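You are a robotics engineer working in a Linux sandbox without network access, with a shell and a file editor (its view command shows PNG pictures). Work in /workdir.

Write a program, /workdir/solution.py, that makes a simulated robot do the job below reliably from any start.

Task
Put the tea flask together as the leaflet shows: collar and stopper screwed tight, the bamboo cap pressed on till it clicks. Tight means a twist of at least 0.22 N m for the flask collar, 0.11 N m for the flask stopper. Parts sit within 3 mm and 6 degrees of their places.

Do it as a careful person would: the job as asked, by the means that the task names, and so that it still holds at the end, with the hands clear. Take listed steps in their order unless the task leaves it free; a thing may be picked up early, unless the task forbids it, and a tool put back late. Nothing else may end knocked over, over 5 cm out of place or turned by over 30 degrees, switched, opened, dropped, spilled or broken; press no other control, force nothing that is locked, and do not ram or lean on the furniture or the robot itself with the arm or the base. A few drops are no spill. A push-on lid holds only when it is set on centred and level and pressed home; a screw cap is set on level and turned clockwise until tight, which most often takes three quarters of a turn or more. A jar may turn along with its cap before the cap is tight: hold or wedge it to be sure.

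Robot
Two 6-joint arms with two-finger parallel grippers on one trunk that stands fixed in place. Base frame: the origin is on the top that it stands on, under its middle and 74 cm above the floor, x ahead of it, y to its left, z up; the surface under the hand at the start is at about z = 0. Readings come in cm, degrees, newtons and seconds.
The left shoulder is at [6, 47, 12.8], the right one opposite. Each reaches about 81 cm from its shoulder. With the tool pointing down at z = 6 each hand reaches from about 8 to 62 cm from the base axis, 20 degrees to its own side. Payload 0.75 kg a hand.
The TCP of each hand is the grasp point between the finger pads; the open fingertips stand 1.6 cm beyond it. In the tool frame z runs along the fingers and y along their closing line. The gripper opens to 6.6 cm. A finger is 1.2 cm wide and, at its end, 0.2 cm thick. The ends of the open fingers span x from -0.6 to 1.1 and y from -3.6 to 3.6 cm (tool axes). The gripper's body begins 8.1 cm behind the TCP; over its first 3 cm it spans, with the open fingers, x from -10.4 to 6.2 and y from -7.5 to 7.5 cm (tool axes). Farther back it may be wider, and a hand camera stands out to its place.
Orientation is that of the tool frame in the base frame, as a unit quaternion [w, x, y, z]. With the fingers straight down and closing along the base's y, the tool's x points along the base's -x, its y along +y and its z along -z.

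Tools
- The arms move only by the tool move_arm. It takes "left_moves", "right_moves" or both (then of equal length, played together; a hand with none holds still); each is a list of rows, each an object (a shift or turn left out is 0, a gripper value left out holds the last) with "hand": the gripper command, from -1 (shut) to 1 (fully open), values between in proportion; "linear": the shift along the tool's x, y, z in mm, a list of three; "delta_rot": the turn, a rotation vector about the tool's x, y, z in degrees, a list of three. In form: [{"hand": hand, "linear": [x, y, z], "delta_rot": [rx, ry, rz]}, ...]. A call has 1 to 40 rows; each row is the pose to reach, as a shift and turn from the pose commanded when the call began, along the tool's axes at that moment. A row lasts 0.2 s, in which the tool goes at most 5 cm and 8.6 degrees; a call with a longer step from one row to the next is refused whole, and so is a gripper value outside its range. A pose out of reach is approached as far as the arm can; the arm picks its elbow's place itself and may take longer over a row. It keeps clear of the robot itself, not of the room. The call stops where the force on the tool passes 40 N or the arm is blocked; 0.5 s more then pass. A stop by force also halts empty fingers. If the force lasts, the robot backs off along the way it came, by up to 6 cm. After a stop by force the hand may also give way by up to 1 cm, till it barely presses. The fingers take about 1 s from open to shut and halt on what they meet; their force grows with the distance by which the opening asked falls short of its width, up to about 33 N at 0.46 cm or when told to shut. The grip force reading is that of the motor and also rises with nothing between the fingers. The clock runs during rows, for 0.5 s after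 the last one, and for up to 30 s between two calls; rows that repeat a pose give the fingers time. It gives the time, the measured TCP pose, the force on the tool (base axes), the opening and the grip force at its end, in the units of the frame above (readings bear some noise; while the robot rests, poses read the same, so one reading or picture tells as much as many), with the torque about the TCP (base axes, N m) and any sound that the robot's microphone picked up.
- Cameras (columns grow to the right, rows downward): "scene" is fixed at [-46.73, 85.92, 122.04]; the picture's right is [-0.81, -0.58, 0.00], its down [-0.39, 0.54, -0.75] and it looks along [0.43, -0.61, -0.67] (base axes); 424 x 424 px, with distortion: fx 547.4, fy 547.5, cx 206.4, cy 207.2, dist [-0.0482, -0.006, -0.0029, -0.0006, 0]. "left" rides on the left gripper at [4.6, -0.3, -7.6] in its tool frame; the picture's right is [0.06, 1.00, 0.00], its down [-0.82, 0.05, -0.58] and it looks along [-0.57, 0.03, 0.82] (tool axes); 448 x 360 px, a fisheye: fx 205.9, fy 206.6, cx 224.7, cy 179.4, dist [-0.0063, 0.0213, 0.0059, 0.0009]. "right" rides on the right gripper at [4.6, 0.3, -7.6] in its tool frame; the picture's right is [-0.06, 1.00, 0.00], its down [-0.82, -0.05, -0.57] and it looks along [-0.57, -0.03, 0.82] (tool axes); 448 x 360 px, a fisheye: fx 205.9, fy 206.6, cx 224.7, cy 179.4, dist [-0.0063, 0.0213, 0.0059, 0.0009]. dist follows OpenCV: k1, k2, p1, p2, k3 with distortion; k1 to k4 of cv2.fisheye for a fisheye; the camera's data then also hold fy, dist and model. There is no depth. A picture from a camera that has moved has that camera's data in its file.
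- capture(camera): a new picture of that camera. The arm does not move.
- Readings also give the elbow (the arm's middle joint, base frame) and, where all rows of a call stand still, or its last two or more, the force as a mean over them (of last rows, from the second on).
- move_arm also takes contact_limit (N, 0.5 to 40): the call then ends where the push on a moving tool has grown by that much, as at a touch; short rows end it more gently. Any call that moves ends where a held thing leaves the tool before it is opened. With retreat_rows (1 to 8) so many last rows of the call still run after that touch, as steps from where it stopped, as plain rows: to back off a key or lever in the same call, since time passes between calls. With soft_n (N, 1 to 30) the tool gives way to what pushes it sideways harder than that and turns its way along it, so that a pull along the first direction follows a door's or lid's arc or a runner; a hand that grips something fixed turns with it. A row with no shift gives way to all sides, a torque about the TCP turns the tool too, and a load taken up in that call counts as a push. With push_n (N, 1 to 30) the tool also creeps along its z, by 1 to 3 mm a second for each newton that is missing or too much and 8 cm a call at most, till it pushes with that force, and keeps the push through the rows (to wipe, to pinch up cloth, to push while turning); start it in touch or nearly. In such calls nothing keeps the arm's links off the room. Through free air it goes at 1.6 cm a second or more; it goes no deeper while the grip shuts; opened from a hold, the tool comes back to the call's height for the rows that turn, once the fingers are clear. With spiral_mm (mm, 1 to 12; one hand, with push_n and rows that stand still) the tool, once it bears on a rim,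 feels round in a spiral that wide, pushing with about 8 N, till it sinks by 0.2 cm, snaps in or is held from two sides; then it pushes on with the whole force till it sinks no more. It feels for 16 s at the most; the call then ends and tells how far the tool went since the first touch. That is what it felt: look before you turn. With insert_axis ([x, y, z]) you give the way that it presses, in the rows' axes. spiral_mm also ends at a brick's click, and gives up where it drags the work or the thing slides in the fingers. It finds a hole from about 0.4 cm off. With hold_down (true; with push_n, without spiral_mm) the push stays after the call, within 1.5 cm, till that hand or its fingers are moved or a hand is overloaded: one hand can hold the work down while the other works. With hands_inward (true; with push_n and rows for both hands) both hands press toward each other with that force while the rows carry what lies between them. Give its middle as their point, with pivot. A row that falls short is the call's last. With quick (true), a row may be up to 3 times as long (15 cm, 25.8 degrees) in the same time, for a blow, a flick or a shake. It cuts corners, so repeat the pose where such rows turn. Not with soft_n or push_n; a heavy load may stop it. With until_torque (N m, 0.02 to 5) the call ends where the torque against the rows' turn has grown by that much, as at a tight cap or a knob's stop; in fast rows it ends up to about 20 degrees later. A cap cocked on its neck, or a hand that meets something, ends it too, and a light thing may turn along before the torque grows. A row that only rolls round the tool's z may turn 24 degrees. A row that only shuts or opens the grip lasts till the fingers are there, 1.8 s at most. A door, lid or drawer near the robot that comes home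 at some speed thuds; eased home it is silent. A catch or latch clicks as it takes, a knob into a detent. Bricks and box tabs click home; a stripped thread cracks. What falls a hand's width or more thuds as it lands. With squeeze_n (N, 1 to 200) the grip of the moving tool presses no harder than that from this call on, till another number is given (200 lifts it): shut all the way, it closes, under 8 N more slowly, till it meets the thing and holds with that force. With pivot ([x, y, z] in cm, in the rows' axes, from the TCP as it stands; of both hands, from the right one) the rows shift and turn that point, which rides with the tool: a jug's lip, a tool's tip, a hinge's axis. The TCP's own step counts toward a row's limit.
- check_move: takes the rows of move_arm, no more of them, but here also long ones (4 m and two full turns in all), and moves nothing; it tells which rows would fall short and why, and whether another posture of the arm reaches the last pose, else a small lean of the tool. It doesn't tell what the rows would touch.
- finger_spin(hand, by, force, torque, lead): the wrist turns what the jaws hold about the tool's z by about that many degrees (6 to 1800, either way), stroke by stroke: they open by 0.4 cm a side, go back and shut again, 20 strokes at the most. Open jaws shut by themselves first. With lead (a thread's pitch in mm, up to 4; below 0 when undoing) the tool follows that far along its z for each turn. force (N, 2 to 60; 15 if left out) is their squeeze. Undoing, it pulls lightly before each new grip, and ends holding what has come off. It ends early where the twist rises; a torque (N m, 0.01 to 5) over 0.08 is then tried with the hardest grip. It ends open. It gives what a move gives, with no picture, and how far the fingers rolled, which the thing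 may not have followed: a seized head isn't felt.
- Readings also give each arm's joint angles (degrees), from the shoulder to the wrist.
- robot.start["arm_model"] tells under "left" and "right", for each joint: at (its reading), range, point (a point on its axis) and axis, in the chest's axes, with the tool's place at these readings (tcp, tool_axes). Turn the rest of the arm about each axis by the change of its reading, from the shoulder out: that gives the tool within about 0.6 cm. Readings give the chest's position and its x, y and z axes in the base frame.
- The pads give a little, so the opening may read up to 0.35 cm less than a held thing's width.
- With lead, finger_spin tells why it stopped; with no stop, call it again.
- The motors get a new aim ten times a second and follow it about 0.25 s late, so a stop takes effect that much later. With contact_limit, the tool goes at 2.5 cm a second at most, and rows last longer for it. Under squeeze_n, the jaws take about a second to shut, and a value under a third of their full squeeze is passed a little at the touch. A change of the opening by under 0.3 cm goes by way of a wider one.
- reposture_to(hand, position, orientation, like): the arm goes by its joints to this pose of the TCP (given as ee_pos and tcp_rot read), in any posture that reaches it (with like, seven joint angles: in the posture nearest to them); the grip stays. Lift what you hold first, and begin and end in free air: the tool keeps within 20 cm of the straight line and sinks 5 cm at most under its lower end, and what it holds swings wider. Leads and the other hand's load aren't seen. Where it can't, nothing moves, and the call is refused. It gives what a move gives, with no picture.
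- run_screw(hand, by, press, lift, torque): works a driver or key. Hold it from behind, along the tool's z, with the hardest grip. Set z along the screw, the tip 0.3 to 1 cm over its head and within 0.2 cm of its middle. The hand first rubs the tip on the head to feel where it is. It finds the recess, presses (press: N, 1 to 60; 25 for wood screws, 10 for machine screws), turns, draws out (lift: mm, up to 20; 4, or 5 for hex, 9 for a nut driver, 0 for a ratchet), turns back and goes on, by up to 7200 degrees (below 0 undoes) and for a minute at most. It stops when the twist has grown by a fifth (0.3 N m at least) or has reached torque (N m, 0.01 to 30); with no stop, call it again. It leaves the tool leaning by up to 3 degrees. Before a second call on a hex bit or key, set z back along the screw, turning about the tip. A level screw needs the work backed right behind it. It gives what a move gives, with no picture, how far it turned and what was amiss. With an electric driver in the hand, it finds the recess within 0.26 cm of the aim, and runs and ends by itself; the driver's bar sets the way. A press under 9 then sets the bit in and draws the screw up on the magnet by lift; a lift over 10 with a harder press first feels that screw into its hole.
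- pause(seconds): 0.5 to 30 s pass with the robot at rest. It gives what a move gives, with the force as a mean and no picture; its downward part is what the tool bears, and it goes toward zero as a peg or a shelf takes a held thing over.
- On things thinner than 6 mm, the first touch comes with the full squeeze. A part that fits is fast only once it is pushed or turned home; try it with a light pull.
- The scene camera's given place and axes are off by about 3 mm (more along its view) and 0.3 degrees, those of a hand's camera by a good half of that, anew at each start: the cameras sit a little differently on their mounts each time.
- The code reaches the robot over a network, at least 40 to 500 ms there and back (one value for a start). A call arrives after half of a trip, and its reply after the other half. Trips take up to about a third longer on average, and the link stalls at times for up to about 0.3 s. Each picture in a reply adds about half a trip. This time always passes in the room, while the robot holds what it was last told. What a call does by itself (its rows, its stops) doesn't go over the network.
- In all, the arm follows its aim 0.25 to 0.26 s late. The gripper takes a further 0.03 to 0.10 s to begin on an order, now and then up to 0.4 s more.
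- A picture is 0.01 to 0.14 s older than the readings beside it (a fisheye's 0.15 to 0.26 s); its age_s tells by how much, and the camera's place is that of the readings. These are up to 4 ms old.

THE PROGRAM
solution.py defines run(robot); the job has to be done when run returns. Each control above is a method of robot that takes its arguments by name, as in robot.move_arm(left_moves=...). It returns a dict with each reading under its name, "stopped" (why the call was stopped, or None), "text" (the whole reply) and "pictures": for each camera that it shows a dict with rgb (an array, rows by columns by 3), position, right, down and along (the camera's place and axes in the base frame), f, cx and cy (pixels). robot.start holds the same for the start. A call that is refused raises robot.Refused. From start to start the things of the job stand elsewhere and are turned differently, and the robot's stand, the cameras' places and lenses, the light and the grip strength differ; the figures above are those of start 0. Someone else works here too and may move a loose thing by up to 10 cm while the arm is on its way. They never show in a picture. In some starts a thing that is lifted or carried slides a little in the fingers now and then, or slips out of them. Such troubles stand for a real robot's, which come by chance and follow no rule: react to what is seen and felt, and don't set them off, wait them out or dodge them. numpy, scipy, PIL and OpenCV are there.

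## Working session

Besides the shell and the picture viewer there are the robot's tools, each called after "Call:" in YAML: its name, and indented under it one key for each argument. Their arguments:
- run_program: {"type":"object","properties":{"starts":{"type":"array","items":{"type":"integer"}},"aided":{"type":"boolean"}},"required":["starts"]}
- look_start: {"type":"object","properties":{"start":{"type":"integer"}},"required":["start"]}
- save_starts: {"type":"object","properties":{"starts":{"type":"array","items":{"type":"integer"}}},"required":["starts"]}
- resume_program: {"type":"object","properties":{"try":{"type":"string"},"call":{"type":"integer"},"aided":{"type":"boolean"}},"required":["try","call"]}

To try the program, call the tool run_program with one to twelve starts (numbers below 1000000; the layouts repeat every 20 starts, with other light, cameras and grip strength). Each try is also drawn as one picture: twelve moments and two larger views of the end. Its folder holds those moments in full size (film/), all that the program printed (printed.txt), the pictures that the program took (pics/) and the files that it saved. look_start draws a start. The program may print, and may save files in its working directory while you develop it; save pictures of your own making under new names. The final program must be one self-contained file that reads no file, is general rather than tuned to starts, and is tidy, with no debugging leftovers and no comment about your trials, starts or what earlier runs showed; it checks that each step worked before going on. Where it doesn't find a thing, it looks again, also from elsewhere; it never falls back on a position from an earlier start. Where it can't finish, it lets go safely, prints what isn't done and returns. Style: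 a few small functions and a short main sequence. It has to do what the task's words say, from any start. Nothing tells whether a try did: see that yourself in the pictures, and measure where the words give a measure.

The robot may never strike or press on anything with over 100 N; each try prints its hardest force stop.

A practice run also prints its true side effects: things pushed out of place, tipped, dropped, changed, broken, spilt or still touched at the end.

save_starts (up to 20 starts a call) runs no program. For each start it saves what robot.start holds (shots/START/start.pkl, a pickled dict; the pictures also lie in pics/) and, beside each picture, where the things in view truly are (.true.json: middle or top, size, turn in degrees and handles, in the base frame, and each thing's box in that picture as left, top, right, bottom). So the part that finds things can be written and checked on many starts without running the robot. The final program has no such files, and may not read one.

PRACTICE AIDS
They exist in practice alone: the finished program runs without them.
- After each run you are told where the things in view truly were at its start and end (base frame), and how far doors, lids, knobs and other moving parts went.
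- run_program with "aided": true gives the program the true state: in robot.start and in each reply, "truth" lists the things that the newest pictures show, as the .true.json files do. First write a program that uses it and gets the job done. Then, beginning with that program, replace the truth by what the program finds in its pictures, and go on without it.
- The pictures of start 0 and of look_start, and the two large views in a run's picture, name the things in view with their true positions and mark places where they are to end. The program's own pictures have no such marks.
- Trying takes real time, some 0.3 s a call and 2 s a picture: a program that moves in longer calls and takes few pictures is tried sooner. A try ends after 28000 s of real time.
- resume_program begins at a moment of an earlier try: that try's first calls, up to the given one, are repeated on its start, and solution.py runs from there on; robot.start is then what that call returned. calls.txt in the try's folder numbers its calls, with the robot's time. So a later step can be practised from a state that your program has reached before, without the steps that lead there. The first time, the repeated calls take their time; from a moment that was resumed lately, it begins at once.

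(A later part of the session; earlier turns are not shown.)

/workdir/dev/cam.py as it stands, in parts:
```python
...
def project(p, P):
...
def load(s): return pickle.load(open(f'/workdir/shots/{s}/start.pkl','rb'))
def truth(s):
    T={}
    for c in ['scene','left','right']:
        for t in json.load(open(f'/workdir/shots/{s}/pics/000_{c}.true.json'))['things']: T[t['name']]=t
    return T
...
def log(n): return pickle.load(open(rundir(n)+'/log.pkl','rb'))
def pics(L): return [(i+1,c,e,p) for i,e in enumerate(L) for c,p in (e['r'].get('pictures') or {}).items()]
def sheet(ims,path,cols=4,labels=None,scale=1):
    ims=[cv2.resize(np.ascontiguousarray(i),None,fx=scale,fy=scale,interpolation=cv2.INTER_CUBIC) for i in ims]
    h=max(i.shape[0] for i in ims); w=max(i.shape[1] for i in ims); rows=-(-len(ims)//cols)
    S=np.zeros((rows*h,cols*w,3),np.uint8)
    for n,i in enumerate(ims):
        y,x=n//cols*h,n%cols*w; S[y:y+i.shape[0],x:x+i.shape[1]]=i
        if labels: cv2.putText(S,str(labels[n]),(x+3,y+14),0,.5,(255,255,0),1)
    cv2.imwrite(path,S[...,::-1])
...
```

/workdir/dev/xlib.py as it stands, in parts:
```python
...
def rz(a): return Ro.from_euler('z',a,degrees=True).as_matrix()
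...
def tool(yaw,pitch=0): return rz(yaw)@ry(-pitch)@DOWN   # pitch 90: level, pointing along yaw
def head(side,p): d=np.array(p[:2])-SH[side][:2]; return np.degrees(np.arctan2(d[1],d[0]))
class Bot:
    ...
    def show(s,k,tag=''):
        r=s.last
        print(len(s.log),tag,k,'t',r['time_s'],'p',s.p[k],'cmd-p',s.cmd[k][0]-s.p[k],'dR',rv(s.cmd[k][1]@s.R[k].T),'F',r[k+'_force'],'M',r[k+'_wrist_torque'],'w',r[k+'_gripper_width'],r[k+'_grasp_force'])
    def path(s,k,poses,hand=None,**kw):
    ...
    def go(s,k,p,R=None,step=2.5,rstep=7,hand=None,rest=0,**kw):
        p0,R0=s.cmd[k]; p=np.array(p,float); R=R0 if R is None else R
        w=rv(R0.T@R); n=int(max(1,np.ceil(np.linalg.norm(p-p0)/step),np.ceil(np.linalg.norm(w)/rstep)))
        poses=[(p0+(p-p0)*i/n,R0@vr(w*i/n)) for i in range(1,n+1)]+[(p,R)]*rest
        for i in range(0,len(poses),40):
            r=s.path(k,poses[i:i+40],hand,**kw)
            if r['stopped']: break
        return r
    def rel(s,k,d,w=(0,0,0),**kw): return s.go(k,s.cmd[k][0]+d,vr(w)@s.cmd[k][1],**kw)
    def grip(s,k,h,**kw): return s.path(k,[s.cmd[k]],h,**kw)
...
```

View /tmp/a.png

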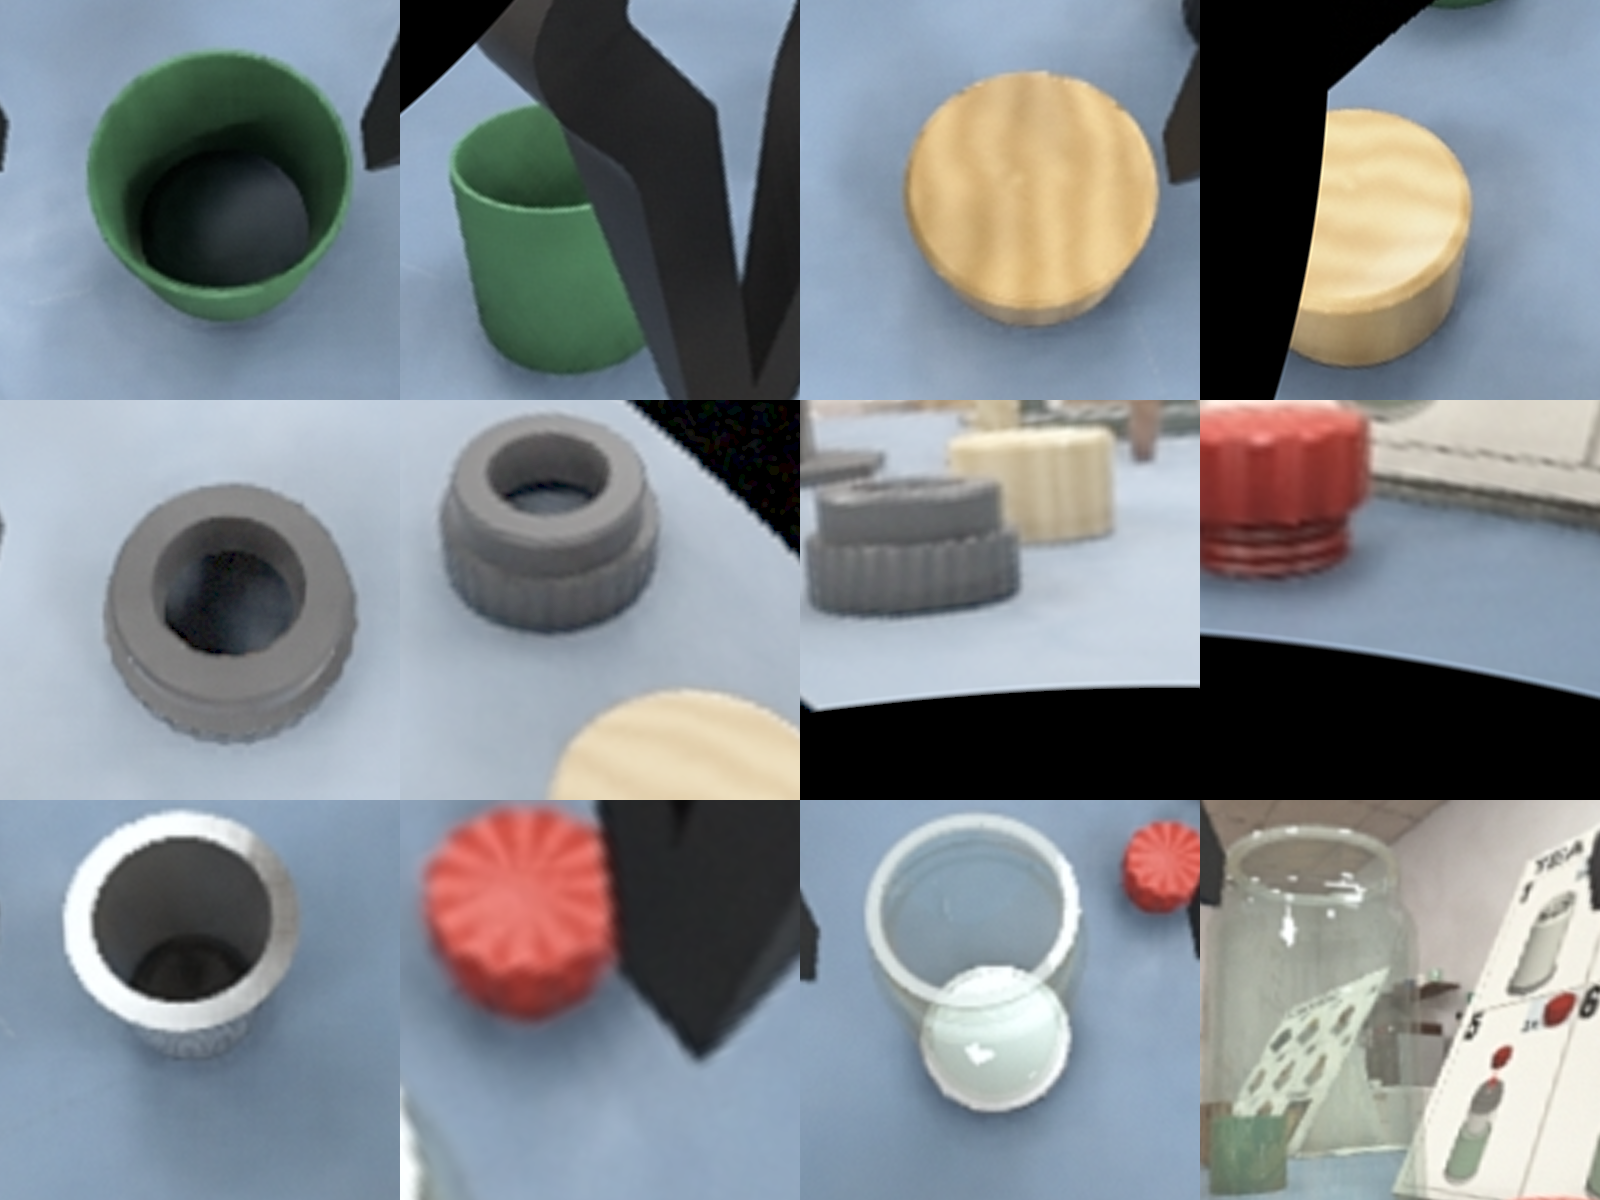

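```bash
cd /workdir/dev; cat > trk.py <<'E'
from cam import *
from scipy.optimize import least_squares
from scipy.spatial.transform import Rotation as Ro
from scipy.ndimage import map_coordinates
np.set_printoptions(precision=2,suppress=True,linewidth=170)
def vr(v): return Ro.from_rotvec(np.radians(v)).as_matrix()
def rv(R): return np.degrees(Ro.from_matrix(R).as_rotvec())
# tubes: r_in, r_out, z0, z1
TUBES=dict(
 sleeve=[(2.75,3.0,0,5.6)],
 cap=[(0,2.75,0,3.25)],
 collar=[(2.3,2.75,0,1.7),(1.4,2.4,1.7,2.9)],
 stopper=[(0,1.35,0,.9),(0,1.65,.9,2.35)],
 basket=[(1.7,1.8,0,5.3),(1.7,2.25,5.3,5.4)],
 flask=[(0,2.95,0,.5),(2.0,2.35,11.9,12)])
FULL={'sleeve':'grip sleeve','cap':'bamboo flask cap','collar':'flask collar','stopper':'flask stopper','basket':'leaf basket','flask':'glass flask'}
def hidden(P,eye,tubes,eps=.03):
    d=eye-P; out=np.zeros(len(P),bool); dz=np.where(abs(d[:,2])<1e-9,1e-9,d[:,2])
    for ri,ro,z0,z1 in tubes:
        a=(z0+eps-P[:,2])/dz; b=(z1-eps-P[:,2])/dz
        lo=np.clip(np.minimum(a,b),0,1); hi=np.clip(np.maximum(a,b),0,1)
        rad=lambda t:np.hypot(P[:,0]+t*d[:,0],P[:,1]+t*d[:,1])
        tm=np.clip(-(P[:,0]*d[:,0]+P[:,1]*d[:,1])/(d[:,0]**2+d[:,1]**2+1e-12),lo,hi)
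        out|=(hi>lo)&(rad(tm)<ro-eps)&(np.maximum(rad(lo),rad(hi))>ri+eps)
    return out
def outline(tubes,eye,n=48):
    """silhouette points in the part frame: rows (tube index, outer?, height fraction, angle), and tangents"""
    a=np.linspace(0,2*np.pi,n,endpoint=False); rows=[];tan=[]
    for i,(ri,ro,z0,z1) in enumerate(tubes):
        for o in ((0,1) if ri>0 else (1,)):
            for h in (0,1):
                rows+=[(i,o,h,x) for x in a]; tan+=[(-np.sin(x),np.cos(x),0) for x in a]
        dist=np.hypot(*eye[:2])
        if dist>ro and z1-z0>.6:
            for s in(-1,1):
                x=np.arctan2(eye[1],eye[0])+s*np.arccos(ro/dist)
                for h in np.linspace(.1,.9,int((z1-z0)*2)+1): rows.append((i,1,h,x)); tan.append((0,0,1))
    return np.array(rows),np.array(tan,float)
def points(tubes,rows):
    t=np.array(tubes,float)[rows[:,0].astype(int)]; r=np.where(rows[:,1]>0,t[:,1],t[:,0]); z=t[:,2]+rows[:,2]*(t[:,3]-t[:,2])
    return np.c_[r*np.cos(rows[:,3]),r*np.sin(rows[:,3]),z]
def chan(rgb,name):
    f=rgb.astype(np.float32); R,G,B=f[...,0],f[...,1],f[...,2]
    if name in('flask','basket'): return R
    if name=='collar': return -(R+G+B)/3
    if name=='sleeve': return -B
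    if name=='cap': return R-B
    if name=='stopper': return -(G+B)/2
def moved(p,x):
    q=dict(p); R=vr(x[3:]); q['position']=p['position']+x[:3]
    for k in('right','down','along'): q[k]=R@p[k]
    return q
def fingermask(rgb):
    d=(cv2.GaussianBlur(rgb.max(2),(0,0),1)<75).astype(np.uint8); d=cv2.morphologyEx(d,cv2.MORPH_OPEN,np.ones((3,3)))
    n,lab=cv2.connectedComponents(d); m=np.isin(lab,[l for l in {lab[2,2],lab[2,-3],lab[-3,2],lab[-3,-3]} if l])
    return cv2.dilate(m.astype(np.uint8),np.ones((7,7)))>0
def match(p,name,tubes,pos,R,reach,mask=None):
    eye=R.T@(p['position']-pos); rows,tan=outline(tubes,eye); P=points(tubes,rows)
    ray=P-eye; ray/=np.linalg.norm(ray,axis=1)[:,None]; N=np.cross(ray,tan); N/=np.linalg.norm(N,axis=1)[:,None]+1e-9
    far=lambda Q:hidden(Q+ray*30,eye,tubes,0)
    a,b=far(P+.06*N),far(P-.06*N); keep=(a!=b); N*=np.where(a,-1,1)[:,None]   # N points out of the material
    if name=='basket': keep=(rows[:,0]==1)&(rows[:,2]==1); N=N*np.sign((N[:,:2]*P[:,:2]).sum(1)*(2*rows[:,1]-1))[:,None]
    if name=='flask': keep&=((rows[:,0]==1)&(rows[:,2]==1))|(rows[:,0]==0); keep|=(rows[:,0]==1)&(rows[:,2]==1); k=rows[:,0]==1; N[k]*=np.sign((N[k,:2]*P[k,:2]).sum(1)*(2*rows[k,1]-1))[:,None]
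    if name in('sleeve','collar'): keep&=rows[:,1]>0
    rows,P,N,tan=rows[keep],P[keep],N[keep],tan[keep]
    W=lambda Q:project(p,Q@R.T+pos); uv=W(P); t=W(P+.01*tan)-uv; n=np.c_[-t[:,1],t[:,0]]; n/=np.linalg.norm(n,axis=1)[:,None]; n*=np.sign(((W(P+.01*N)-uv)*n).sum(1))[:,None]
    s=np.arange(-reach-1,reach+1.01,.25); Q=uv[:,None]+s[None,:,None]*n[:,None]
    I=map_coordinates(cv2.GaussianBlur(chan(p['rgb'],name),(0,0),.7),[Q[...,1],Q[...,0]],order=3,mode='nearest')
    g=I[:,:-4]-I[:,4:]; s=s[2:-2]; j=np.argmax(g*np.exp(-.5*(s/reach/1.2)**2),1); k=np.arange(len(j))
    for _ in range(4):
        jj=np.clip(j,1,len(s)-2); j=jj+np.where(g[k,jj+1]>g[k,jj],1,np.where(g[k,jj-1]>g[k,jj],-1,0))
    ok=(j>0)&(j<len(s)-1)&(g[k,j]>4); j=np.clip(j,1,len(s)-2)
    off=s[j]+.25*np.clip(.5*(g[k,j-1]-g[k,j+1])/(g[k,j-1]-2*g[k,j]+g[k,j+1]-1e-9),-1,1)
    q=uv+off[:,None]*n; h,w=p['rgb'].shape[:2]
    ok&=(q[:,0]>3)&(q[:,0]<w-4)&(q[:,1]>3)&(q[:,1]<h-4)
    if mask is not None: ok&=~mask[np.clip(q[:,1].round().astype(int),0,h-1),np.clip(q[:,0].round().astype(int),0,w-1)]
    return rows[ok],q[ok],n[ok]
def fitcam(p,places,x0=None,sched=(14,10,6,4,2.5,2),tubes=TUBES):
    x=np.zeros(6) if x0 is None else x0; mask=fingermask(p['rgb']) if p['model']=='fisheye' else None
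    for reach in sched:
        q=moved(p,x); M={n:match(q,n,tubes[n],c,np.eye(3),reach,mask) for n,c in places.items()}
        M={n:m for n,m in M.items() if len(m[0])>10}
        def res(x):
            q=moved(p,x); return np.concatenate([((project(q,points(tubes[n],m[0])+places[n])-m[1])*m[2]).sum(1) for n,m in M.items()]+[x[:3]*(reach/3 if reach>3 else .1),x[3:]*.02])
        r=least_squares(res,x,loss='cauchy',f_scale=reach/4); x=r.x
    return x,M,np.median(abs(r.fun))
def draw(p,M,places,tubes=TUBES,sc=3):
    im=cv2.resize(p['rgb'],None,fx=sc,fy=sc,interpolation=cv2.INTER_CUBIC)
    for n,m in M.items():
        for u in project(p,points(tubes[n],m[0])+places[n]): cv2.circle(im,tuple(((u+.5)*sc-.5).round().astype(int)),1,(255,0,255),-1)
        for u in m[1]: cv2.circle(im,tuple(((u+.5)*sc-.5).round().astype(int)),1,(255,255,0),-1)
    return im
E
cat > e1.py <<'E'
from trk import *
L=log(4); T=truth(3); places={n:np.array(T[f]['centre'])*[1,1,0] for n,f in FULL.items()}
out=[];ims=[]
for i,c,e,p in pics(L):
    if c=='scene' or i in(48,51,55): continue
    best=None
    for a in([0,0],[3,0],[-3,0],[0,3],[0,-3]):
        x,M,r=fitcam(p,places,np.array([0,0,0,*a,0.])); sc=sum(len(m[0]) for m in M.values())/(r+.2)
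        if best is None or sc>best[0]: best=(sc,x,M,r)
        if r<.3 and i>56: break
    _,x,M,r=best; tcp=np.array(e['state'][c+'_ee_pos']); dt=x[:3]+(vr(x[3:])-np.eye(3))@(tcp-p['position'])
    print(i,c,'tcp',tcp,'dtcp',dt,'rot',x[3:],'%.2f'%r,len(M),e['state'][c+'_joint angles'])
    out.append((i,c,p,x,M)); ims.append(draw(moved(p,x),M,places,sc=2))
pickle.dump((out,places),open('/tmp/e1.pkl','wb'))
sheet(ims[2:6],'/tmp/a.png',2)
E
time python3 e1.py
```

```text
4 left tcp [24.97 25.1  26.07] dtcp [ 0.9  -0.22  0.05] rot [ 3.86 -1.71 -2.39] 0.26 4 [49.2, -12.4, 0.0, 97.4, 0.0, 95.8, -0.1]
5 right tcp [ 25.1  -25.01  25.75] dtcp [-0.04 -0.8   0.04] rot [-0.54  3.81 -1.84] 0.20 4 [49.2, -11.8, 0.0, 97.3, -0.2, 95.8, 0.3]
7 left tcp [36.55 27.07 15.02] dtcp [ 0.66  0.01 -0.09] rot [ 3.9  -0.92 -3.72] 0.30 4 [33.1, 3.5, 0.0, 100.8, 0.0, 76.8, -1.1]
9 left tcp [36.91 26.81  9.03] dtcp [0.76 0.25 0.68] rot [ 3.82  8.84 -2.7 ] 0.18 2 [33.2, 7.5, 0.0, 107.7, 0.0, 65.0, -1.0]
12 left tcp [24.11 21.1  15.33] dtcp [ 0.7  -0.06 -0.21] rot [ 3.07 -2.18 -3.59] 0.41 5 [55.1, -5.6, 0.0, 111.0, 0.0, 75.6, -1.0]
14 left tcp [24.14 20.95  7.12] dtcp [ 0.59 -0.09 -0.22] rot [ 2.84 -1.66 -4.42] 0.36 5 [55.2, 0.3, 0.0, 121.2, 0.0, 58.3, -0.8]
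17 left tcp [20.25 11.89 15.17] dtcp [ 0.73 -0.23 -0.32] rot [ 2.31 -2.48 -3.46] 0.38 6 [68.0, 5.8, 0.0, 97.5, -0.2, 77.4, 0.2]
19 left tcp [20.3  11.35  6.67] dtcp [ 0.55 -0.26 -0.24] rot [ 2.2  -1.96 -4.25] 0.33 6 [68.2, 12.0, 0.0, 106.4, -0.2, 61.7, 0.5]
22 left tcp [24.91 25.2  25.65] dtcp [ 0.68 -0.1  -0.09] rot [ 3.43 -2.15 -2.5 ] 0.40 5 [49.1, -12.2, 0.0, 97.9, -0.1, 95.9, -19.0]
24 right tcp [ 29.01 -26.67  15.35] dtcp [-0.36 -0.59  0.14] rot [-0.6   2.88 -2.37] 0.20 4 [41.6, -7.8, 0.0, 113.3, -0.2, 74.6, -0.2]
26 right tcp [ 29.1  -26.56   8.81] dtcp [-0.23 -0.68  0.02] rot [-0.57  3.07 -2.87] 0.18 2 [41.6, -2.8, 0.0, 121.2, -0.2, 61.7, -0.1]
29 right tcp [28.09 -5.96 16.59] dtcp [ 0.06 -1.14  0.45] rot [-1.62  3.57 -1.99] 0.31 3 [61.7, 22.3, 0.0, 71.0, -0.1, 87.4, 0.0]
31 right tcp [28.21 -5.76 14.94] dtcp [ 0.05 -1.2   0.44] rot [-1.53  3.52 -2.03] 0.31 3 [61.7, 22.8, 0.0, 73.5, -0.1, 84.1, 0.0]
34 right tcp [ 25.01 -24.69  25.69] dtcp [-0.3  -0.75  0.09] rot [-0.72  3.01 -1.74] 0.31 5 [49.7, -11.9, 0.0, 97.5, -0.2, 95.2, -12.3]
36 left tcp [25.87 12.56 20.14] dtcp [0.49 1.1  0.02] rot [ 0.31 -2.45 -2.26] 0.15 3 [60.1, 8.1, 0.0, 84.9, -0.1, 87.9, 149.6]
38 left tcp [25.86 12.32 20.13] dtcp [ 0.81  0.18 -0.35] rot [ 2.88 -2.06 -2.82] 0.34 5 [60.3, 8.4, 0.0, 84.5, -0.1, 88.0, 90.2]
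40 left tcp [25.85 12.28 20.14] dtcp [ 0.72 -0.13 -0.25] rot [ 3.   -2.58 -2.85] 0.31 5 [60.3, 8.5, 0.0, 84.4, -0.1, 88.0, 30.2]
42 left tcp [25.86 12.27 20.15] dtcp [ 0.59 -0.15 -0.38] rot [ 2.43 -2.36 -2.88] 0.35 6 [60.3, 8.5, 0.0, 84.3, -0.2, 88.0, -29.6]
44 left tcp [25.88 12.27 20.14] dtcp [ 0.41 -0.39 -0.23] rot [ 3.26 -2.22 -3.05] 0.21 4 [60.3, 8.5, 0.0, 84.3, -0.2, 88.0, -90.0]
54 left tcp [25.79  8.45 20.26] dtcp [-0.18  0.74  0.35] rot [ 1.99 -2.93 -1.15] 0.27 4 [62.9, 15.2, 0.0, 74.7, -0.2, 90.9, -47.1]
58 left tcp [25.93  8.41 20.16] dtcp [ 0.64 -0.06 -0.39] rot [ 2.21 -2.57 -2.7 ] 0.39 5 [62.7, 15.5, 0.0, 74.4, 0.0, 91.0, -1.0]
60 left tcp [26.16  8.5  20.02] dtcp [ 0.34 -0.33 -0.39] rot [ 2.95 -3.39 -2.7 ] 0.42 5 [62.4, 15.7, 0.0, 74.4, 0.0, 91.0, -1.0]
62 left tcp [26.3   8.45 20.05] dtcp [ 0.63 -0.12 -0.39] rot [ 2.29 -2.52 -2.68] 0.37 5 [62.2, 15.8, 0.0, 74.2, 0.0, 91.0, -1.1]
64 left tcp [26.31  8.43 20.06] dtcp [ 0.64 -0.14 -0.39] rot [ 2.31 -2.52 -2.67] 0.37 5 [62.2, 15.8, 0.0, 74.2, 0.0, 91.0, -1.1]
66 left tcp [26.15  8.36 20.07] dtcp [ 0.62 -0.05 -0.4 ] rot [ 2.24 -2.57 -2.68] 0.37 5 [62.4, 15.9, 0.0, 74.1, 0.0, 91.0, -1.1]
68 left tcp [26.04  8.28 20.07] dtcp [ 0.6  -0.06 -0.42] rot [ 2.19 -2.61 -2.68] 0.38 5 [62.6, 15.9, 0.0, 74.1, 0.0, 91.0, -0.9]
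70 left tcp [25.91  8.22 20.07] dtcp [ 0.34 -0.3  -0.4 ] rot [ 2.89 -3.39 -2.75] 0.44 5 [62.8, 15.9, 0.0, 74.1, 0.0, 91.0, -0.7]
72 left tcp [25.84  8.3  19.78] dtcp [ 0.35 -0.32 -0.42] rot [ 2.92 -3.37 -2.79] 0.48 5 [62.8, 15.9, 0.0, 74.6, 0.0, 90.8, -0.7]
74 left tcp [25.82  8.4  19.61] dtcp [ 0.35 -0.37 -0.39] rot [ 3.01 -3.4  -2.78] 0.44 5 [62.8, 15.8, 0.0, 75.0, 0.1, 90.7, -0.7]
76 left tcp [25.81  8.57 19.45] dtcp [ 0.64 -0.11 -0.41] rot [ 2.33 -2.52 -2.76] 0.39 5 [62.7, 15.6, 0.0, 75.7, 0.1, 90.5, -0.7]
78 left tcp [25.81  8.58 19.45] dtcp [ 0.35 -0.31 -0.43] rot [ 2.96 -3.4  -2.81] 0.45 5 [62.7, 15.6, 0.0, 75.7, 0.1, 90.4, -0.7]
80 left tcp [25.82  8.53 19.65] dtcp [ 0.65 -0.1  -0.41] rot [ 2.3  -2.54 -2.74] 0.38 5 [62.7, 15.6, 0.0, 75.3, 0.1, 90.6, -0.7]
82 left tcp [25.85  8.46 19.83] dtcp [ 0.36 -0.33 -0.44] rot [ 2.97 -3.38 -2.76] 0.45 5 [62.7, 15.6, 0.0, 75.0, 0.1, 90.7, -0.7]
84 left tcp [25.75  8.37 20.13] dtcp [ 0.61 -0.05 -0.42] rot [ 2.08 -2.64 -2.68] 0.34 5 [62.9, 15.6, 0.0, 74.4, 0.1, 91.2, -0.6]
86 left tcp [25.7   8.39 20.16] dtcp [ 0.34 -0.36 -0.39] rot [ 2.99 -3.46 -2.66] 0.43 5 [62.9, 15.6, 0.0, 74.3, 0.1, 91.5, -0.5]
88 left tcp [25.7   8.36 20.41] dtcp [ 0.34 -0.33 -0.42] rot [ 2.98 -3.4  -2.68] 0.43 5 [62.9, 15.6, 0.0, 73.9, 0.1, 91.8, -0.5]
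90 left tcp [25.72  8.32 20.43] dtcp [ 0.32 -0.31 -0.42] rot [ 2.93 -3.46 -2.67] 0.41 5 [62.9, 15.6, 0.0, 73.8, 0.1, 91.7, -0.5]
92 left tcp [25.78  8.23 20.41] dtcp [ 0.61 -0.09 -0.4 ] rot [ 2.24 -2.58 -2.64] 0.37 5 [62.9, 15.6, 0.0, 73.8, 0.1, 91.4, -0.5]
94 left tcp [25.83  8.17 20.29] dtcp [ 0.34 -0.3  -0.43] rot [ 2.92 -3.4  -2.72] 0.44 5 [62.9, 15.6, 0.0, 74.1, 0.0, 91.0, -0.5]
real	1m8.083s
user	1m4.535s
sys	0m0.965s
```

```bash
cd /workdir/dev; cat > ba.py <<'E'
from trk import *
from scipy.sparse import lil_matrix
out,places=pickle.load(open('/tmp/e1.pkl','rb'))
out=[o for o in out if o[0]<=44 and o[0]!=36]
out=[(i,c,p,(x if i!=9 else out[2][3]),M) for i,c,p,x,M in out]
names=list(TUBES)
def mk(d):
    return dict(sleeve=[(2.75,d[0],0,d[1])],cap=[(0,d[2],0,d[3])],collar=[(2.3,d[4],0,d[5]),(1.4,d[6],d[5],d[7])],
     stopper=[(0,d[8],0,d[9]),(0,d[10],d[9],d[11])],basket=[(d[12],1.8,0,5.3),(d[12],d[13],5.3,d[14])],flask=[(0,d[15],0,d[16]),(d[17],d[18],11.9,d[19])])
d0=np.array([3,5.6,2.75,3.25,2.75,1.7,2.4,2.9,1.35,.9,1.65,2.35,1.7,2.25,5.4,2.95,.5,2.0,2.35,12.])
d=d0.copy(); X=np.array([o[3] for o in out]); pl=np.zeros((6,2)); pp=np.zeros(2); masks=[fingermask(o[2]['rgb']) for o in out]
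def cam(p,x,pp): q=moved(p,x); q['cx']+=pp[0]; q['cy']+=pp[1]; return q
for reach in(5,4,3,2,2,2):
    tb=mk(d); PL={n:places[n]+np.r_[pl[j],0] for j,n in enumerate(names)}
    Ms=[{n:m for n in names for m in [match(cam(o[2],x,pp),n,tb[n],PL[n],np.eye(3),reach,mk_)] if len(m[0])>10} for o,x,mk_ in zip(out,X,masks)]
    def res(v):
        d=v[:20]; pl=v[20:32].reshape(6,2); pp=v[32:34]; X=v[34:].reshape(-1,6); tb=mk(d); r=[]
        for o,x,M in zip(out,X,Ms):
            q=cam(o[2],x,pp)
            r+=[((project(q,points(tb[n],m[0])+places[n]+np.r_[pl[names.index(n)],0])-m[1])*m[2]).sum(1) for n,m in M.items()]
        return np.concatenate(r+[(d-d0)*3,pl.ravel()*15,pp*.1,X[:,:3].ravel()*.2])
    r=least_squares(res,np.r_[d,pl.ravel(),pp,X.ravel()],loss='cauchy',f_scale=reach/5,max_nfev=8)
    v=r.x; d=v[:20]; pl=v[20:32].reshape(6,2); pp=v[32:34]; X=v[34:].reshape(-1,6)
    print(reach,np.median(abs(r.fun)),pp)
for n,t in mk(d.round(2)).items(): print(n,np.array(t).tolist())
print(pl.ravel())
for o,x in zip(out,X):
    print(o[0],o[1],x)
ims=[draw(cam(o[2],x,pp),M,PL,mk(d),3)[0:720,300:1100] for o,x,M in zip(out,X,Ms) if o[0] in(9,19,31,40)]
sheet(ims,'/tmp/a.png',2)
E
time python3 ba.py
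```

```text
5 0.23029619649044833 [-0.08 -0.11]
4 0.2106649559968719 [-1.29 -1.53]
3 0.2009999054462481 [-1.18 -0.97]
2 0.18765739123235797 [-1.17 -0.48]
2 0.18217490854409218 [-1.09 -0.1 ]
2 0.18141368126575036 [-1.07 -0.01]
sleeve [[2.75, 2.93, 0.0, 5.37]]
cap [[0.0, 2.73, 0.0, 3.14]]
collar [[2.3, 2.74, 0.0, 1.38], [1.4, 2.37, 1.38, 2.59]]
stopper [[0.0, 1.4, 0.0, 0.94], [0.0, 1.69, 0.94, 2.03]]
basket [[1.67, 1.8, 0.0, 5.3], [1.67, 2.24, 5.3, 5.12]]
flask [[0.0, 2.85, 0.0, 0.78], [1.87, 2.22, 11.9, 11.75]]
[ 0.01 -0.01 -0.04  0.01 -0.02  0.04 -0.   -0.04  0.01  0.01  0.01 -0.09]
4 left [ 0.37 -0.53 -0.25  3.48 -2.24 -2.5 ]
5 right [ 0.16 -0.72 -0.15 -0.51  3.11 -1.89]
7 left [ 0.37 -0.47 -0.14  4.05 -1.28 -3.75]
9 left [ 0.45 -0.27 -0.34  3.44 -0.94 -4.34]
12 left [ 0.5  -0.37 -0.39  2.97 -2.3  -3.74]
14 left [ 0.55 -0.31 -0.34  2.83 -1.88 -4.65]
17 left [ 0.35 -0.43 -0.5   2.36 -3.   -3.61]
19 left [ 0.34 -0.42 -0.48  2.4  -2.87 -4.47]
22 left [ 0.41 -0.53 -0.16  3.33 -2.1  -2.58]
24 right [ 0.1  -0.5  -0.16 -0.17  3.18 -2.62]
26 right [-0.05 -0.44 -0.29 -0.35  2.14 -3.05]
29 right [ 0.37 -0.95 -0.05 -1.18  2.89 -2.08]
31 right [ 0.37 -0.96 -0.04 -1.15  2.84 -2.14]
34 right [ 0.2  -0.76 -0.21 -0.42  3.06 -1.9 ]
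38 left [ 0.16 -0.09 -0.75  2.89 -2.67 -3.01]
40 left [ 0.26 -0.31 -0.64  2.83 -2.87 -3.  ]
42 left [ 0.19 -0.56 -0.31  2.7  -2.69 -2.93]
44 left [-0.12 -0.75 -0.17  3.03 -2.68 -3.03]
real	0m35.048s
user	0m42.614s
sys	0m0.247s
```

View /tmp/a.png

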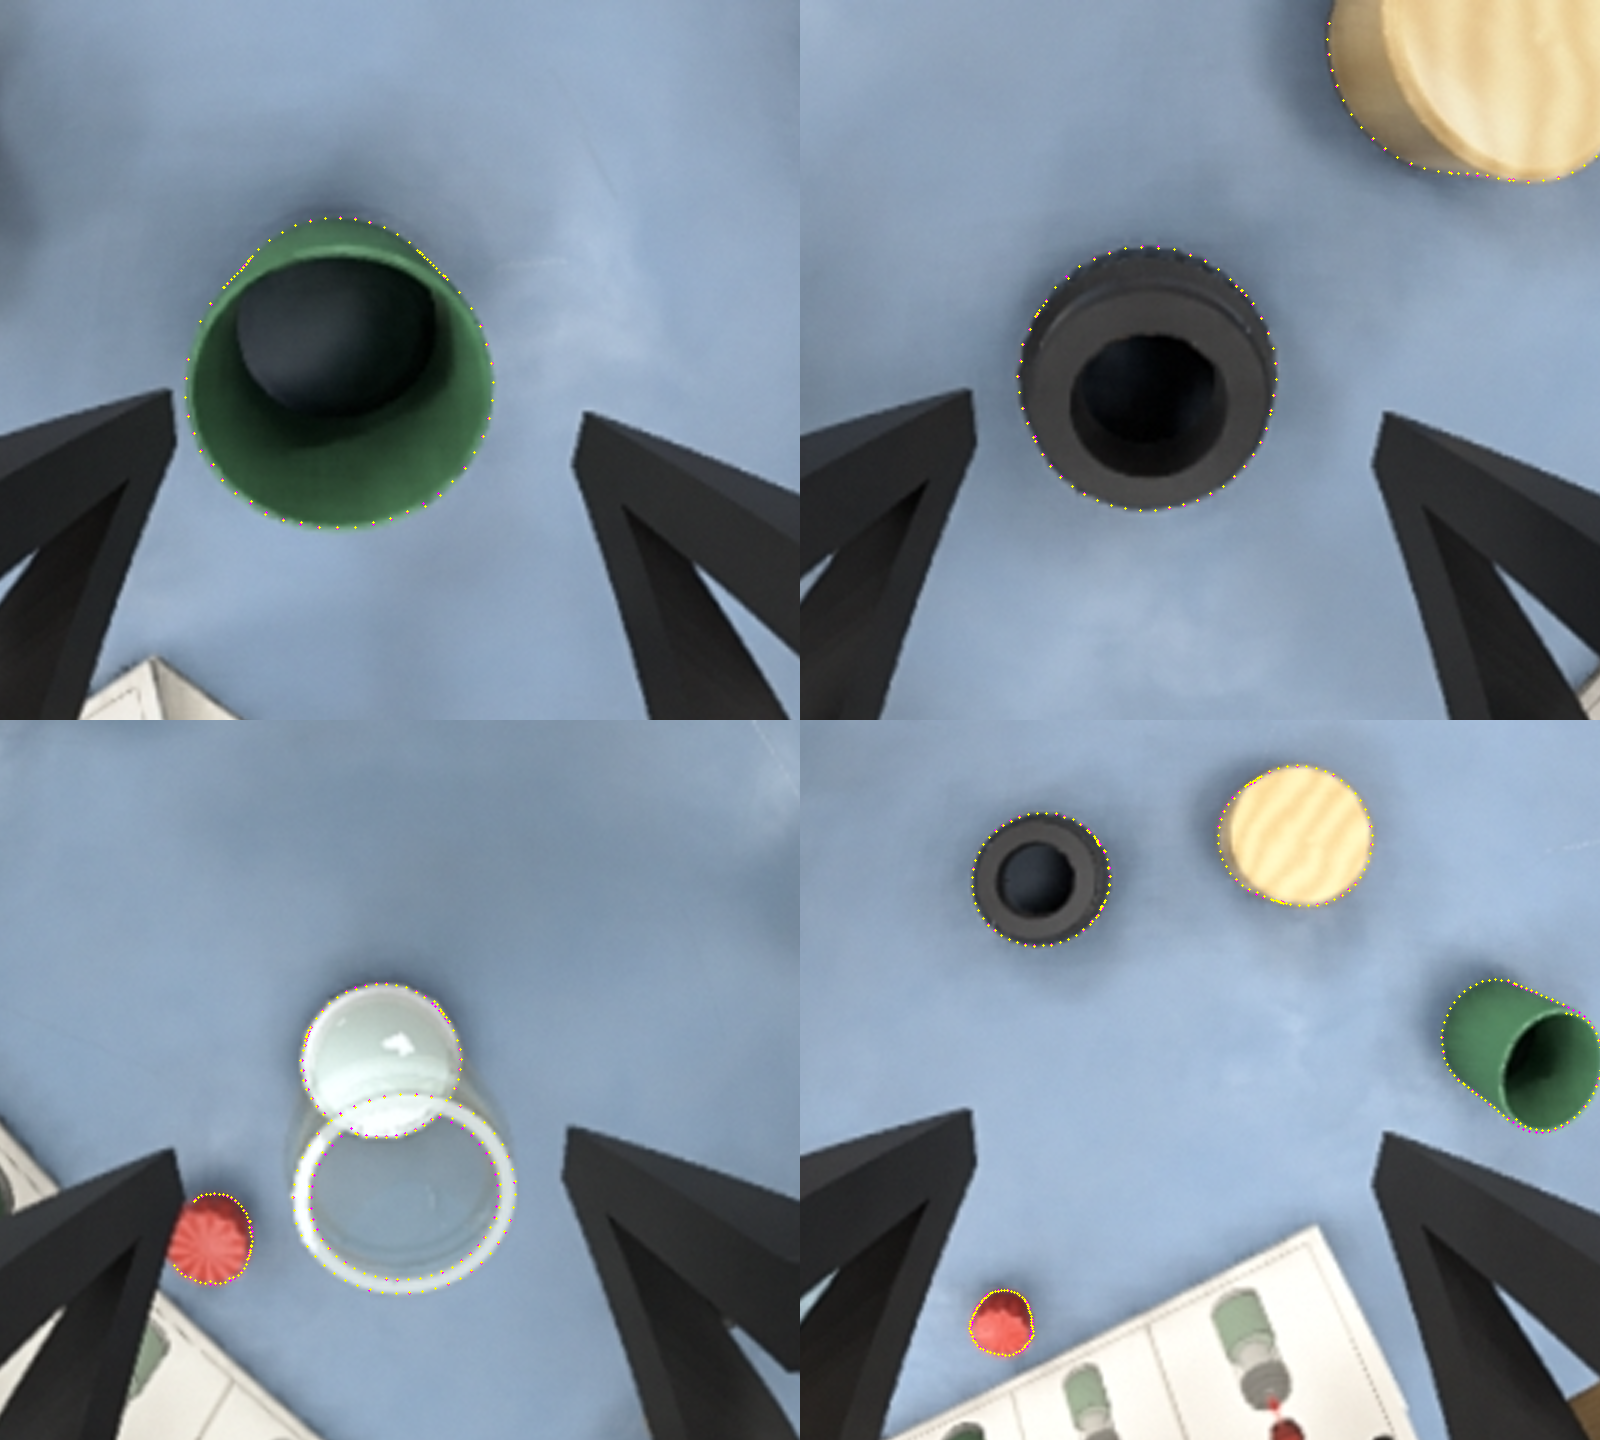

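```bash
cd /workdir/dev; cat > kin.py <<'E'
from trk import *
def joints(model,q):
    """current axes and points (base frame) and tcp pose"""
    R=np.eye(3); t=np.zeros(3); A=[];P=[]
    for a,p,at,x in zip(model['axis'],model['point'],model['at'],q):
        a=np.array(a); p=np.array(p)+[0,0,12.8]
        if not a.any(): continue
        A.append(R@a); P.append(R@p+t); Q=vr(a/np.linalg.norm(a)*(x-at)); t=t+R@(p-Q@p); R=R@Q
    return np.array(A),np.array(P),R@(np.array(model['tcp'])+[0,0,12.8])+t,R@np.array(model['tool_axes']).T
def slack(A,P,dq):
    R=np.eye(3); t=np.zeros(3)
    for a,p,x in zip(A,P,dq):
        Q=vr(a*x); t=t+R@(p-Q@p); R=R@Q
    return R,t
E
sed -e 's/^for o,x in zip(out,X):/pickle.dump((out,X,pp),open("\/tmp\/ba.pkl","wb"))\nfor o,x in zip(out,X):/' -e 's/(d-d0)\*3/(d-d0)*np.array([3,60,3,10,3,3,3,60,3,3,3,10,3,3,60,3,3,3,3,60])/' -e 's/pp\*.1/pp*20/' -e 's/^d0=.*/d0=np.array([3,5.6,2.75,3.25,2.75,1.7,2.4,2.9,1.35,.9,1.65,2.35,1.7,2.25,5.4,2.95,.5,2.0,2.35,12.])/' ba.py > ba2.py
python3 - <<'E'
s=open('/workdir/dev/ba2.py').read()
s=s.replace("sleeve=[(2.75,d[0],0,d[1])],cap=[(0,d[2],0,d[3])],collar=[(2.3,d[4],0,d[5])","sleeve=[(2.75,d[0],d[20],d[1])],cap=[(0,d[2],d[21],d[3])],collar=[(2.3,d[4],d[22],d[5])").replace("flask=[(0,d[15],0,d[16])","flask=[(0,d[15],d[23],d[16])")
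s=s.replace("2.35,12.])","2.35,12.,0,0,0,0])").replace("3,3,3,3,60])","3,3,3,3,60,3,3,3,3])")
s=s.replace("v[:20]","v[:24]").replace("v[20:32]","v[24:36]").replace("v[32:34]","v[36:38]").replace("v[34:]","v[38:]")
open('/workdir/dev/ba2.py','w').write(s)
E
python3 ba2.py | head -13; cat > e2.py <<'E'
from kin import *
out,X,pp=pickle.load(open('/tmp/ba.pkl','rb')); L=log(4); AM=load(3)['arm_model']
for side in('left','right'):
    D=[]
    for o,x in zip(out,X):
        if o[1]!=side: continue
        st=L[o[0]-1]['state']; A,P,tcp,R=joints(AM[side],st[side+'_joint angles'])
        D.append((o[0],A,P,R,o[2]['position'],x,tcp-st[side+'_ee_pos']))
    def res(v):
        r=[]
        for i,A,P,R,c,x,_ in D:
            dq=v[:6].copy()
            Q,t=slack(A,P,dq); r.append(np.r_[(Q@(c+R@v[6:9])+t-c-x[:3])/.1,rv(Q@vr(R@v[9:12])@vr(x[3:]).T)/.3])
        return np.r_[np.ravel(r),v[:6]/3,v[6:9]/.15,v[9:12]/.2]
    r=least_squares(res,np.zeros(12)); print(side,r.x)
    for d,e in zip(D,r.fun[:-12].reshape(-1,6)): print(d[0],e*[.1,.1,.1,.3,.3,.3],d[-1])
E
python3 e2.py
```

```text
5 0.2266102597632651 [-0.04 -0.06]
4 0.1876832488677081 [-0.02 -0.07]
3 0.17378188356543048 [-0.    0.06]
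2 0.16603672314937482 [-0.    0.28]
2 0.1630138225466058 [-0.    1.08]
2 0.162944799917809 [-0.   1.2]
sleeve [[2.75, 2.93, 0.04, 5.46]]
cap [[0.0, 2.74, 0.24, 3.29]]
collar [[2.3, 2.72, 0.16, 1.65], [1.4, 2.33, 1.65, 2.9]]
stopper [[0.0, 1.35, 0.0, 1.0], [0.0, 1.69, 1.0, 2.14]]
basket [[1.67, 1.8, 0.0, 5.3], [1.67, 2.25, 5.3, 5.18]]
flask [[0.0, 2.89, 0.74, 0.85], [1.87, 2.22, 11.9, 11.92]]
[ 0.03  0.02 -0.05 -0.02 -0.02  0.02  0.   -0.03 -0.    0.02  0.01 -0.06]
left [ 1.32  1.38 -1.09 -3.66  0.97 -1.28 -0.25 -0.04 -0.04 -0.2  -0.18  0.01]
4 [ 0.12  0.16 -0.02 -0.19  0.13  0.02] [-0.04 -0.04 -0.05]
7 [-0.02  0.12 -0.15 -0.18 -0.16  0.04] [-0.01  0.02 -0.02]
9 [ 0.04  0.01 -0.05  0.04 -0.16 -0.12] [-0.04 -0.02 -0.01]
12 [ 0.02 -0.    0.1   0.04  0.01 -0.05] [-0.05  0.   -0.03]
14 [-0.02 -0.03  0.03 -0.   -0.1  -0.14] [-0.01 -0.03  0.  ]
17 [-0.1  -0.05  0.09  0.1   0.07  0.02] [ 0.01 -0.01  0.  ]
19 [-0.14 -0.04 -0.01 -0.02 -0.   -0.05] [ 0.02 -0.   -0.  ]
22 [ 0.11  0.12 -0.   -0.05  0.12  0.06] [-0.01  0.02  0.02]
38 [ 0.   -0.1  -0.03 -0.06  0.09  0.08] [-0.04  0.03 -0.01]
40 [-0.01 -0.04  0.03 -0.02  0.22  0.04] [-0.01  0.02 -0.04]
42 [ 0.01 -0.01  0.01  0.14  0.13  0.02] [0.02 0.01 0.01]
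44 [-0.07  0.02 -0.02  0.1  -0.29  0.14] [-0.01  0.02  0.02]
right [-1.51  0.18 -0.29  2.1   2.22  0.4   0.07 -0.25  0.16 -0.07  0.02  0.04]
5 [-0.13  0.04 -0.02  0.06 -0.15  0.1 ] [-0.    0.04  0.02]
24 [-0.19 -0.06  0.06 -0.07 -0.33  0.07] [-0.    0.01 -0.01]
26 [ 0.01 -0.13  0.21  0.09  0.61  0.01] [ 0. -0.  0.]
29 [ 0.16  0.09 -0.08  0.05 -0.07 -0.05] [ 0.03 -0.02  0.  ]
31 [ 0.16  0.11 -0.09  0.02 -0.02 -0.1 ] [ 0.   -0.05 -0.06]
34 [-0.16  0.12  0.   -0.11 -0.21  0.07] [-0.03 -0.02  0.02]
```

```bash
cd /workdir/dev; cat >> xlib.py <<'E'
def joints(model,q):
    R=np.eye(3); t=np.zeros(3); A=[];P=[]
    for a,p,at,x in zip(model['axis'],model['point'],model['at'],q):
        a=np.array(a); p=np.array(p)+[0,0,12.8]
        if not a.any(): continue
        A.append(R@a); P.append(R@p+t); Q=vr(a/np.linalg.norm(a)*(x-at)); t=t+R@(p-Q@p); R=R@Q
    return np.array(A),np.array(P)
def slack(A,P,dq):
    R=np.eye(3); t=np.zeros(3)
    for a,p,x in zip(A,P,dq):
        Q=vr(a*x); t=t+R@(p-Q@p); R=R@Q
    return R,t
DQ={'left':[1.32,1.38,-1.09,-3.66,0.97,-1.28],'right':[-1.51,0.18,-0.29,2.1,2.22,0.4]}
def true(b,k):
    Q,t=slack(*joints(AM[k],b.last[k+'_joint angles']),DQ[k]); return Q@b.p[k]+t,Q@b.R[k]
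def aim(b,k,p,R,n=2,lift=1.0,**kw):
    p=np.array(p,float)
    for i in range(n+1):
        tp,tR=true(b,k); e=p-tp
        if i and np.linalg.norm(e[:2])<.06 and abs(e[2])<.2 and np.linalg.norm(rv(R@tR.T))<.7: break
        cp=b.cmd[k][0]+e; cR=R@tR.T@b.cmd[k][1]
        if i==0: 
            cR=(tR@b.R[k].T).T@R; b.go(k,cp,cR,rest=1,**kw)
        else:
            t=rz(head(k,p))[:,1]*.5*lift; u=np.array([0,0,lift])
            b.path(k,[(cp+u+t,cR),(cp+u+t,cR),(cp+u/2+t/2,cR),(cp+u/4,cR),(cp,cR),(cp,cR)])
    tp,tR=true(b,k); print(len(b.log),'aim',k,p,'err',tp-p,rv(tR@R.T),'calls',i+1)
def obj(b,*names):
    b.cap('scene')
    for n in names: t=b.T[n]; print('     ',n,t['centre'],'tilt',t['tilt'],'yaw',t['yaw'],t['foot_top_z'])
def C(b,n): return np.array(b.T[n]['centre'])
def up(p,z): return np.array([p[0],p[1],z],float)
E
python3 - <<'E'
import pickle
open('/workdir/dev/am3.py','w').write('AM='+repr(pickle.load(open('/workdir/shots/3/start.pkl','rb'))['arm_model'])+'\n')
E
cat > x2.py <<'E'
def pick(b,k,n,zg,yaw,zup,squeeze=200):
    c=C(b,n); top=b.T[n]['foot_top_z'][1]; R=tool(yaw)
    aim(b,k,up(c,max(top+4,zup)),R,0,hand=1)
    aim(b,k,up(c,top+2.3),R); b.cap(k,'hover '+n)
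    b.rel(k,[0,0,zg-top-2.3],step=1,rest=1); print('  at',true(b,k)[0]); b.cap(k,'down '+n)
    b.grip(k,-1,squeeze_n=squeeze); b.show(k,'grip'); obj(b,n); b.cap(k,'grip '+n)
    b.rel(k,[0,0,zup-zg],step=1.5,rest=1); b.show(k,'lift'); obj(b,n); b.cap(k,'held '+n); print('  in hand',C(b,n)-true(b,k)[0])
def over(b,k,n,xy,zbot,R):
    h=b.T[n]['size'][2]
    for i in range(2):
        tp=true(b,k)[0]; aim(b,k,tp+up(xy,zbot+h/2)-C(b,n),R); obj(b,n,'flask')
def main(b):
    b.go('left',[25,30,24],tool(-42)); b.go('right',[25,-20,24],tool(55))
    S=np.array([25,0,0.]); k='right'; yaw=head(k,S)
    pick(b,k,'flask',10.0,yaw+45,12.5+0)
    over(b,k,'flask',S,1,tool(yaw+45))
    for i in range(3): b.rel(k,[0,0,-.5],step=.25,rest=2); b.show(k)
    obj(b,'flask'); b.grip(k,1); b.rel(k,[0,0,8]); obj(b,'flask'); b.go(k,[25,-22,22],tool(53))
    k='left'
    pick(b,k,'sleeve',4.6,head(k,C(b,'sleeve')),20)
    S=C(b,'flask'); yaw=head(k,S)
    over(b,k,'sleeve',S,12.8,tool(yaw)); b.cap(k,'over')
    for i in range(13):
        r=b.rel(k,[0,0,-1],step=.33,rest=2); b.show(k); obj(b,'sleeve','flask'); b.cap(k,'ins')
        if b.last[k+'_force'][2]>20: break
    b.grip(k,1); obj(b,'sleeve','flask'); b.rel(k,[0,0,12]); obj(b,'sleeve','flask'); b.cap(k,'after'); b.go(k,[25,22,22],tool(-53))
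    k='right'
    pick(b,k,'basket',4.9,head(k,C(b,'basket')),20)
    S=C(b,'flask'); yaw=head(k,S)
    over(b,k,'basket',S,12.8,tool(yaw)); b.cap(k,'over')
    for i in range(7):
        r=b.rel(k,[0,0,-1],step=.33,rest=2); b.show(k); obj(b,'basket','flask'); b.cap(k,'ins')
        if b.last[k+'_force'][2]>12: break
    b.grip(k,1); obj(b,'basket','flask'); b.rel(k,[0,0,6]); obj(b,'basket','flask'); b.cap(k,'after'); b.go(k,[25,-22,22],tool(53))
E
sed -i 's/aim(b,k,up(c,max(top+4,zup)),R,0,hand=1)/aim(b,k,up(c,max(top+5,16)),R,0,hand=1)/' x2.py
cat xlib.py am3.py x2.py > ../solution.py
```

```text
(no output)
```

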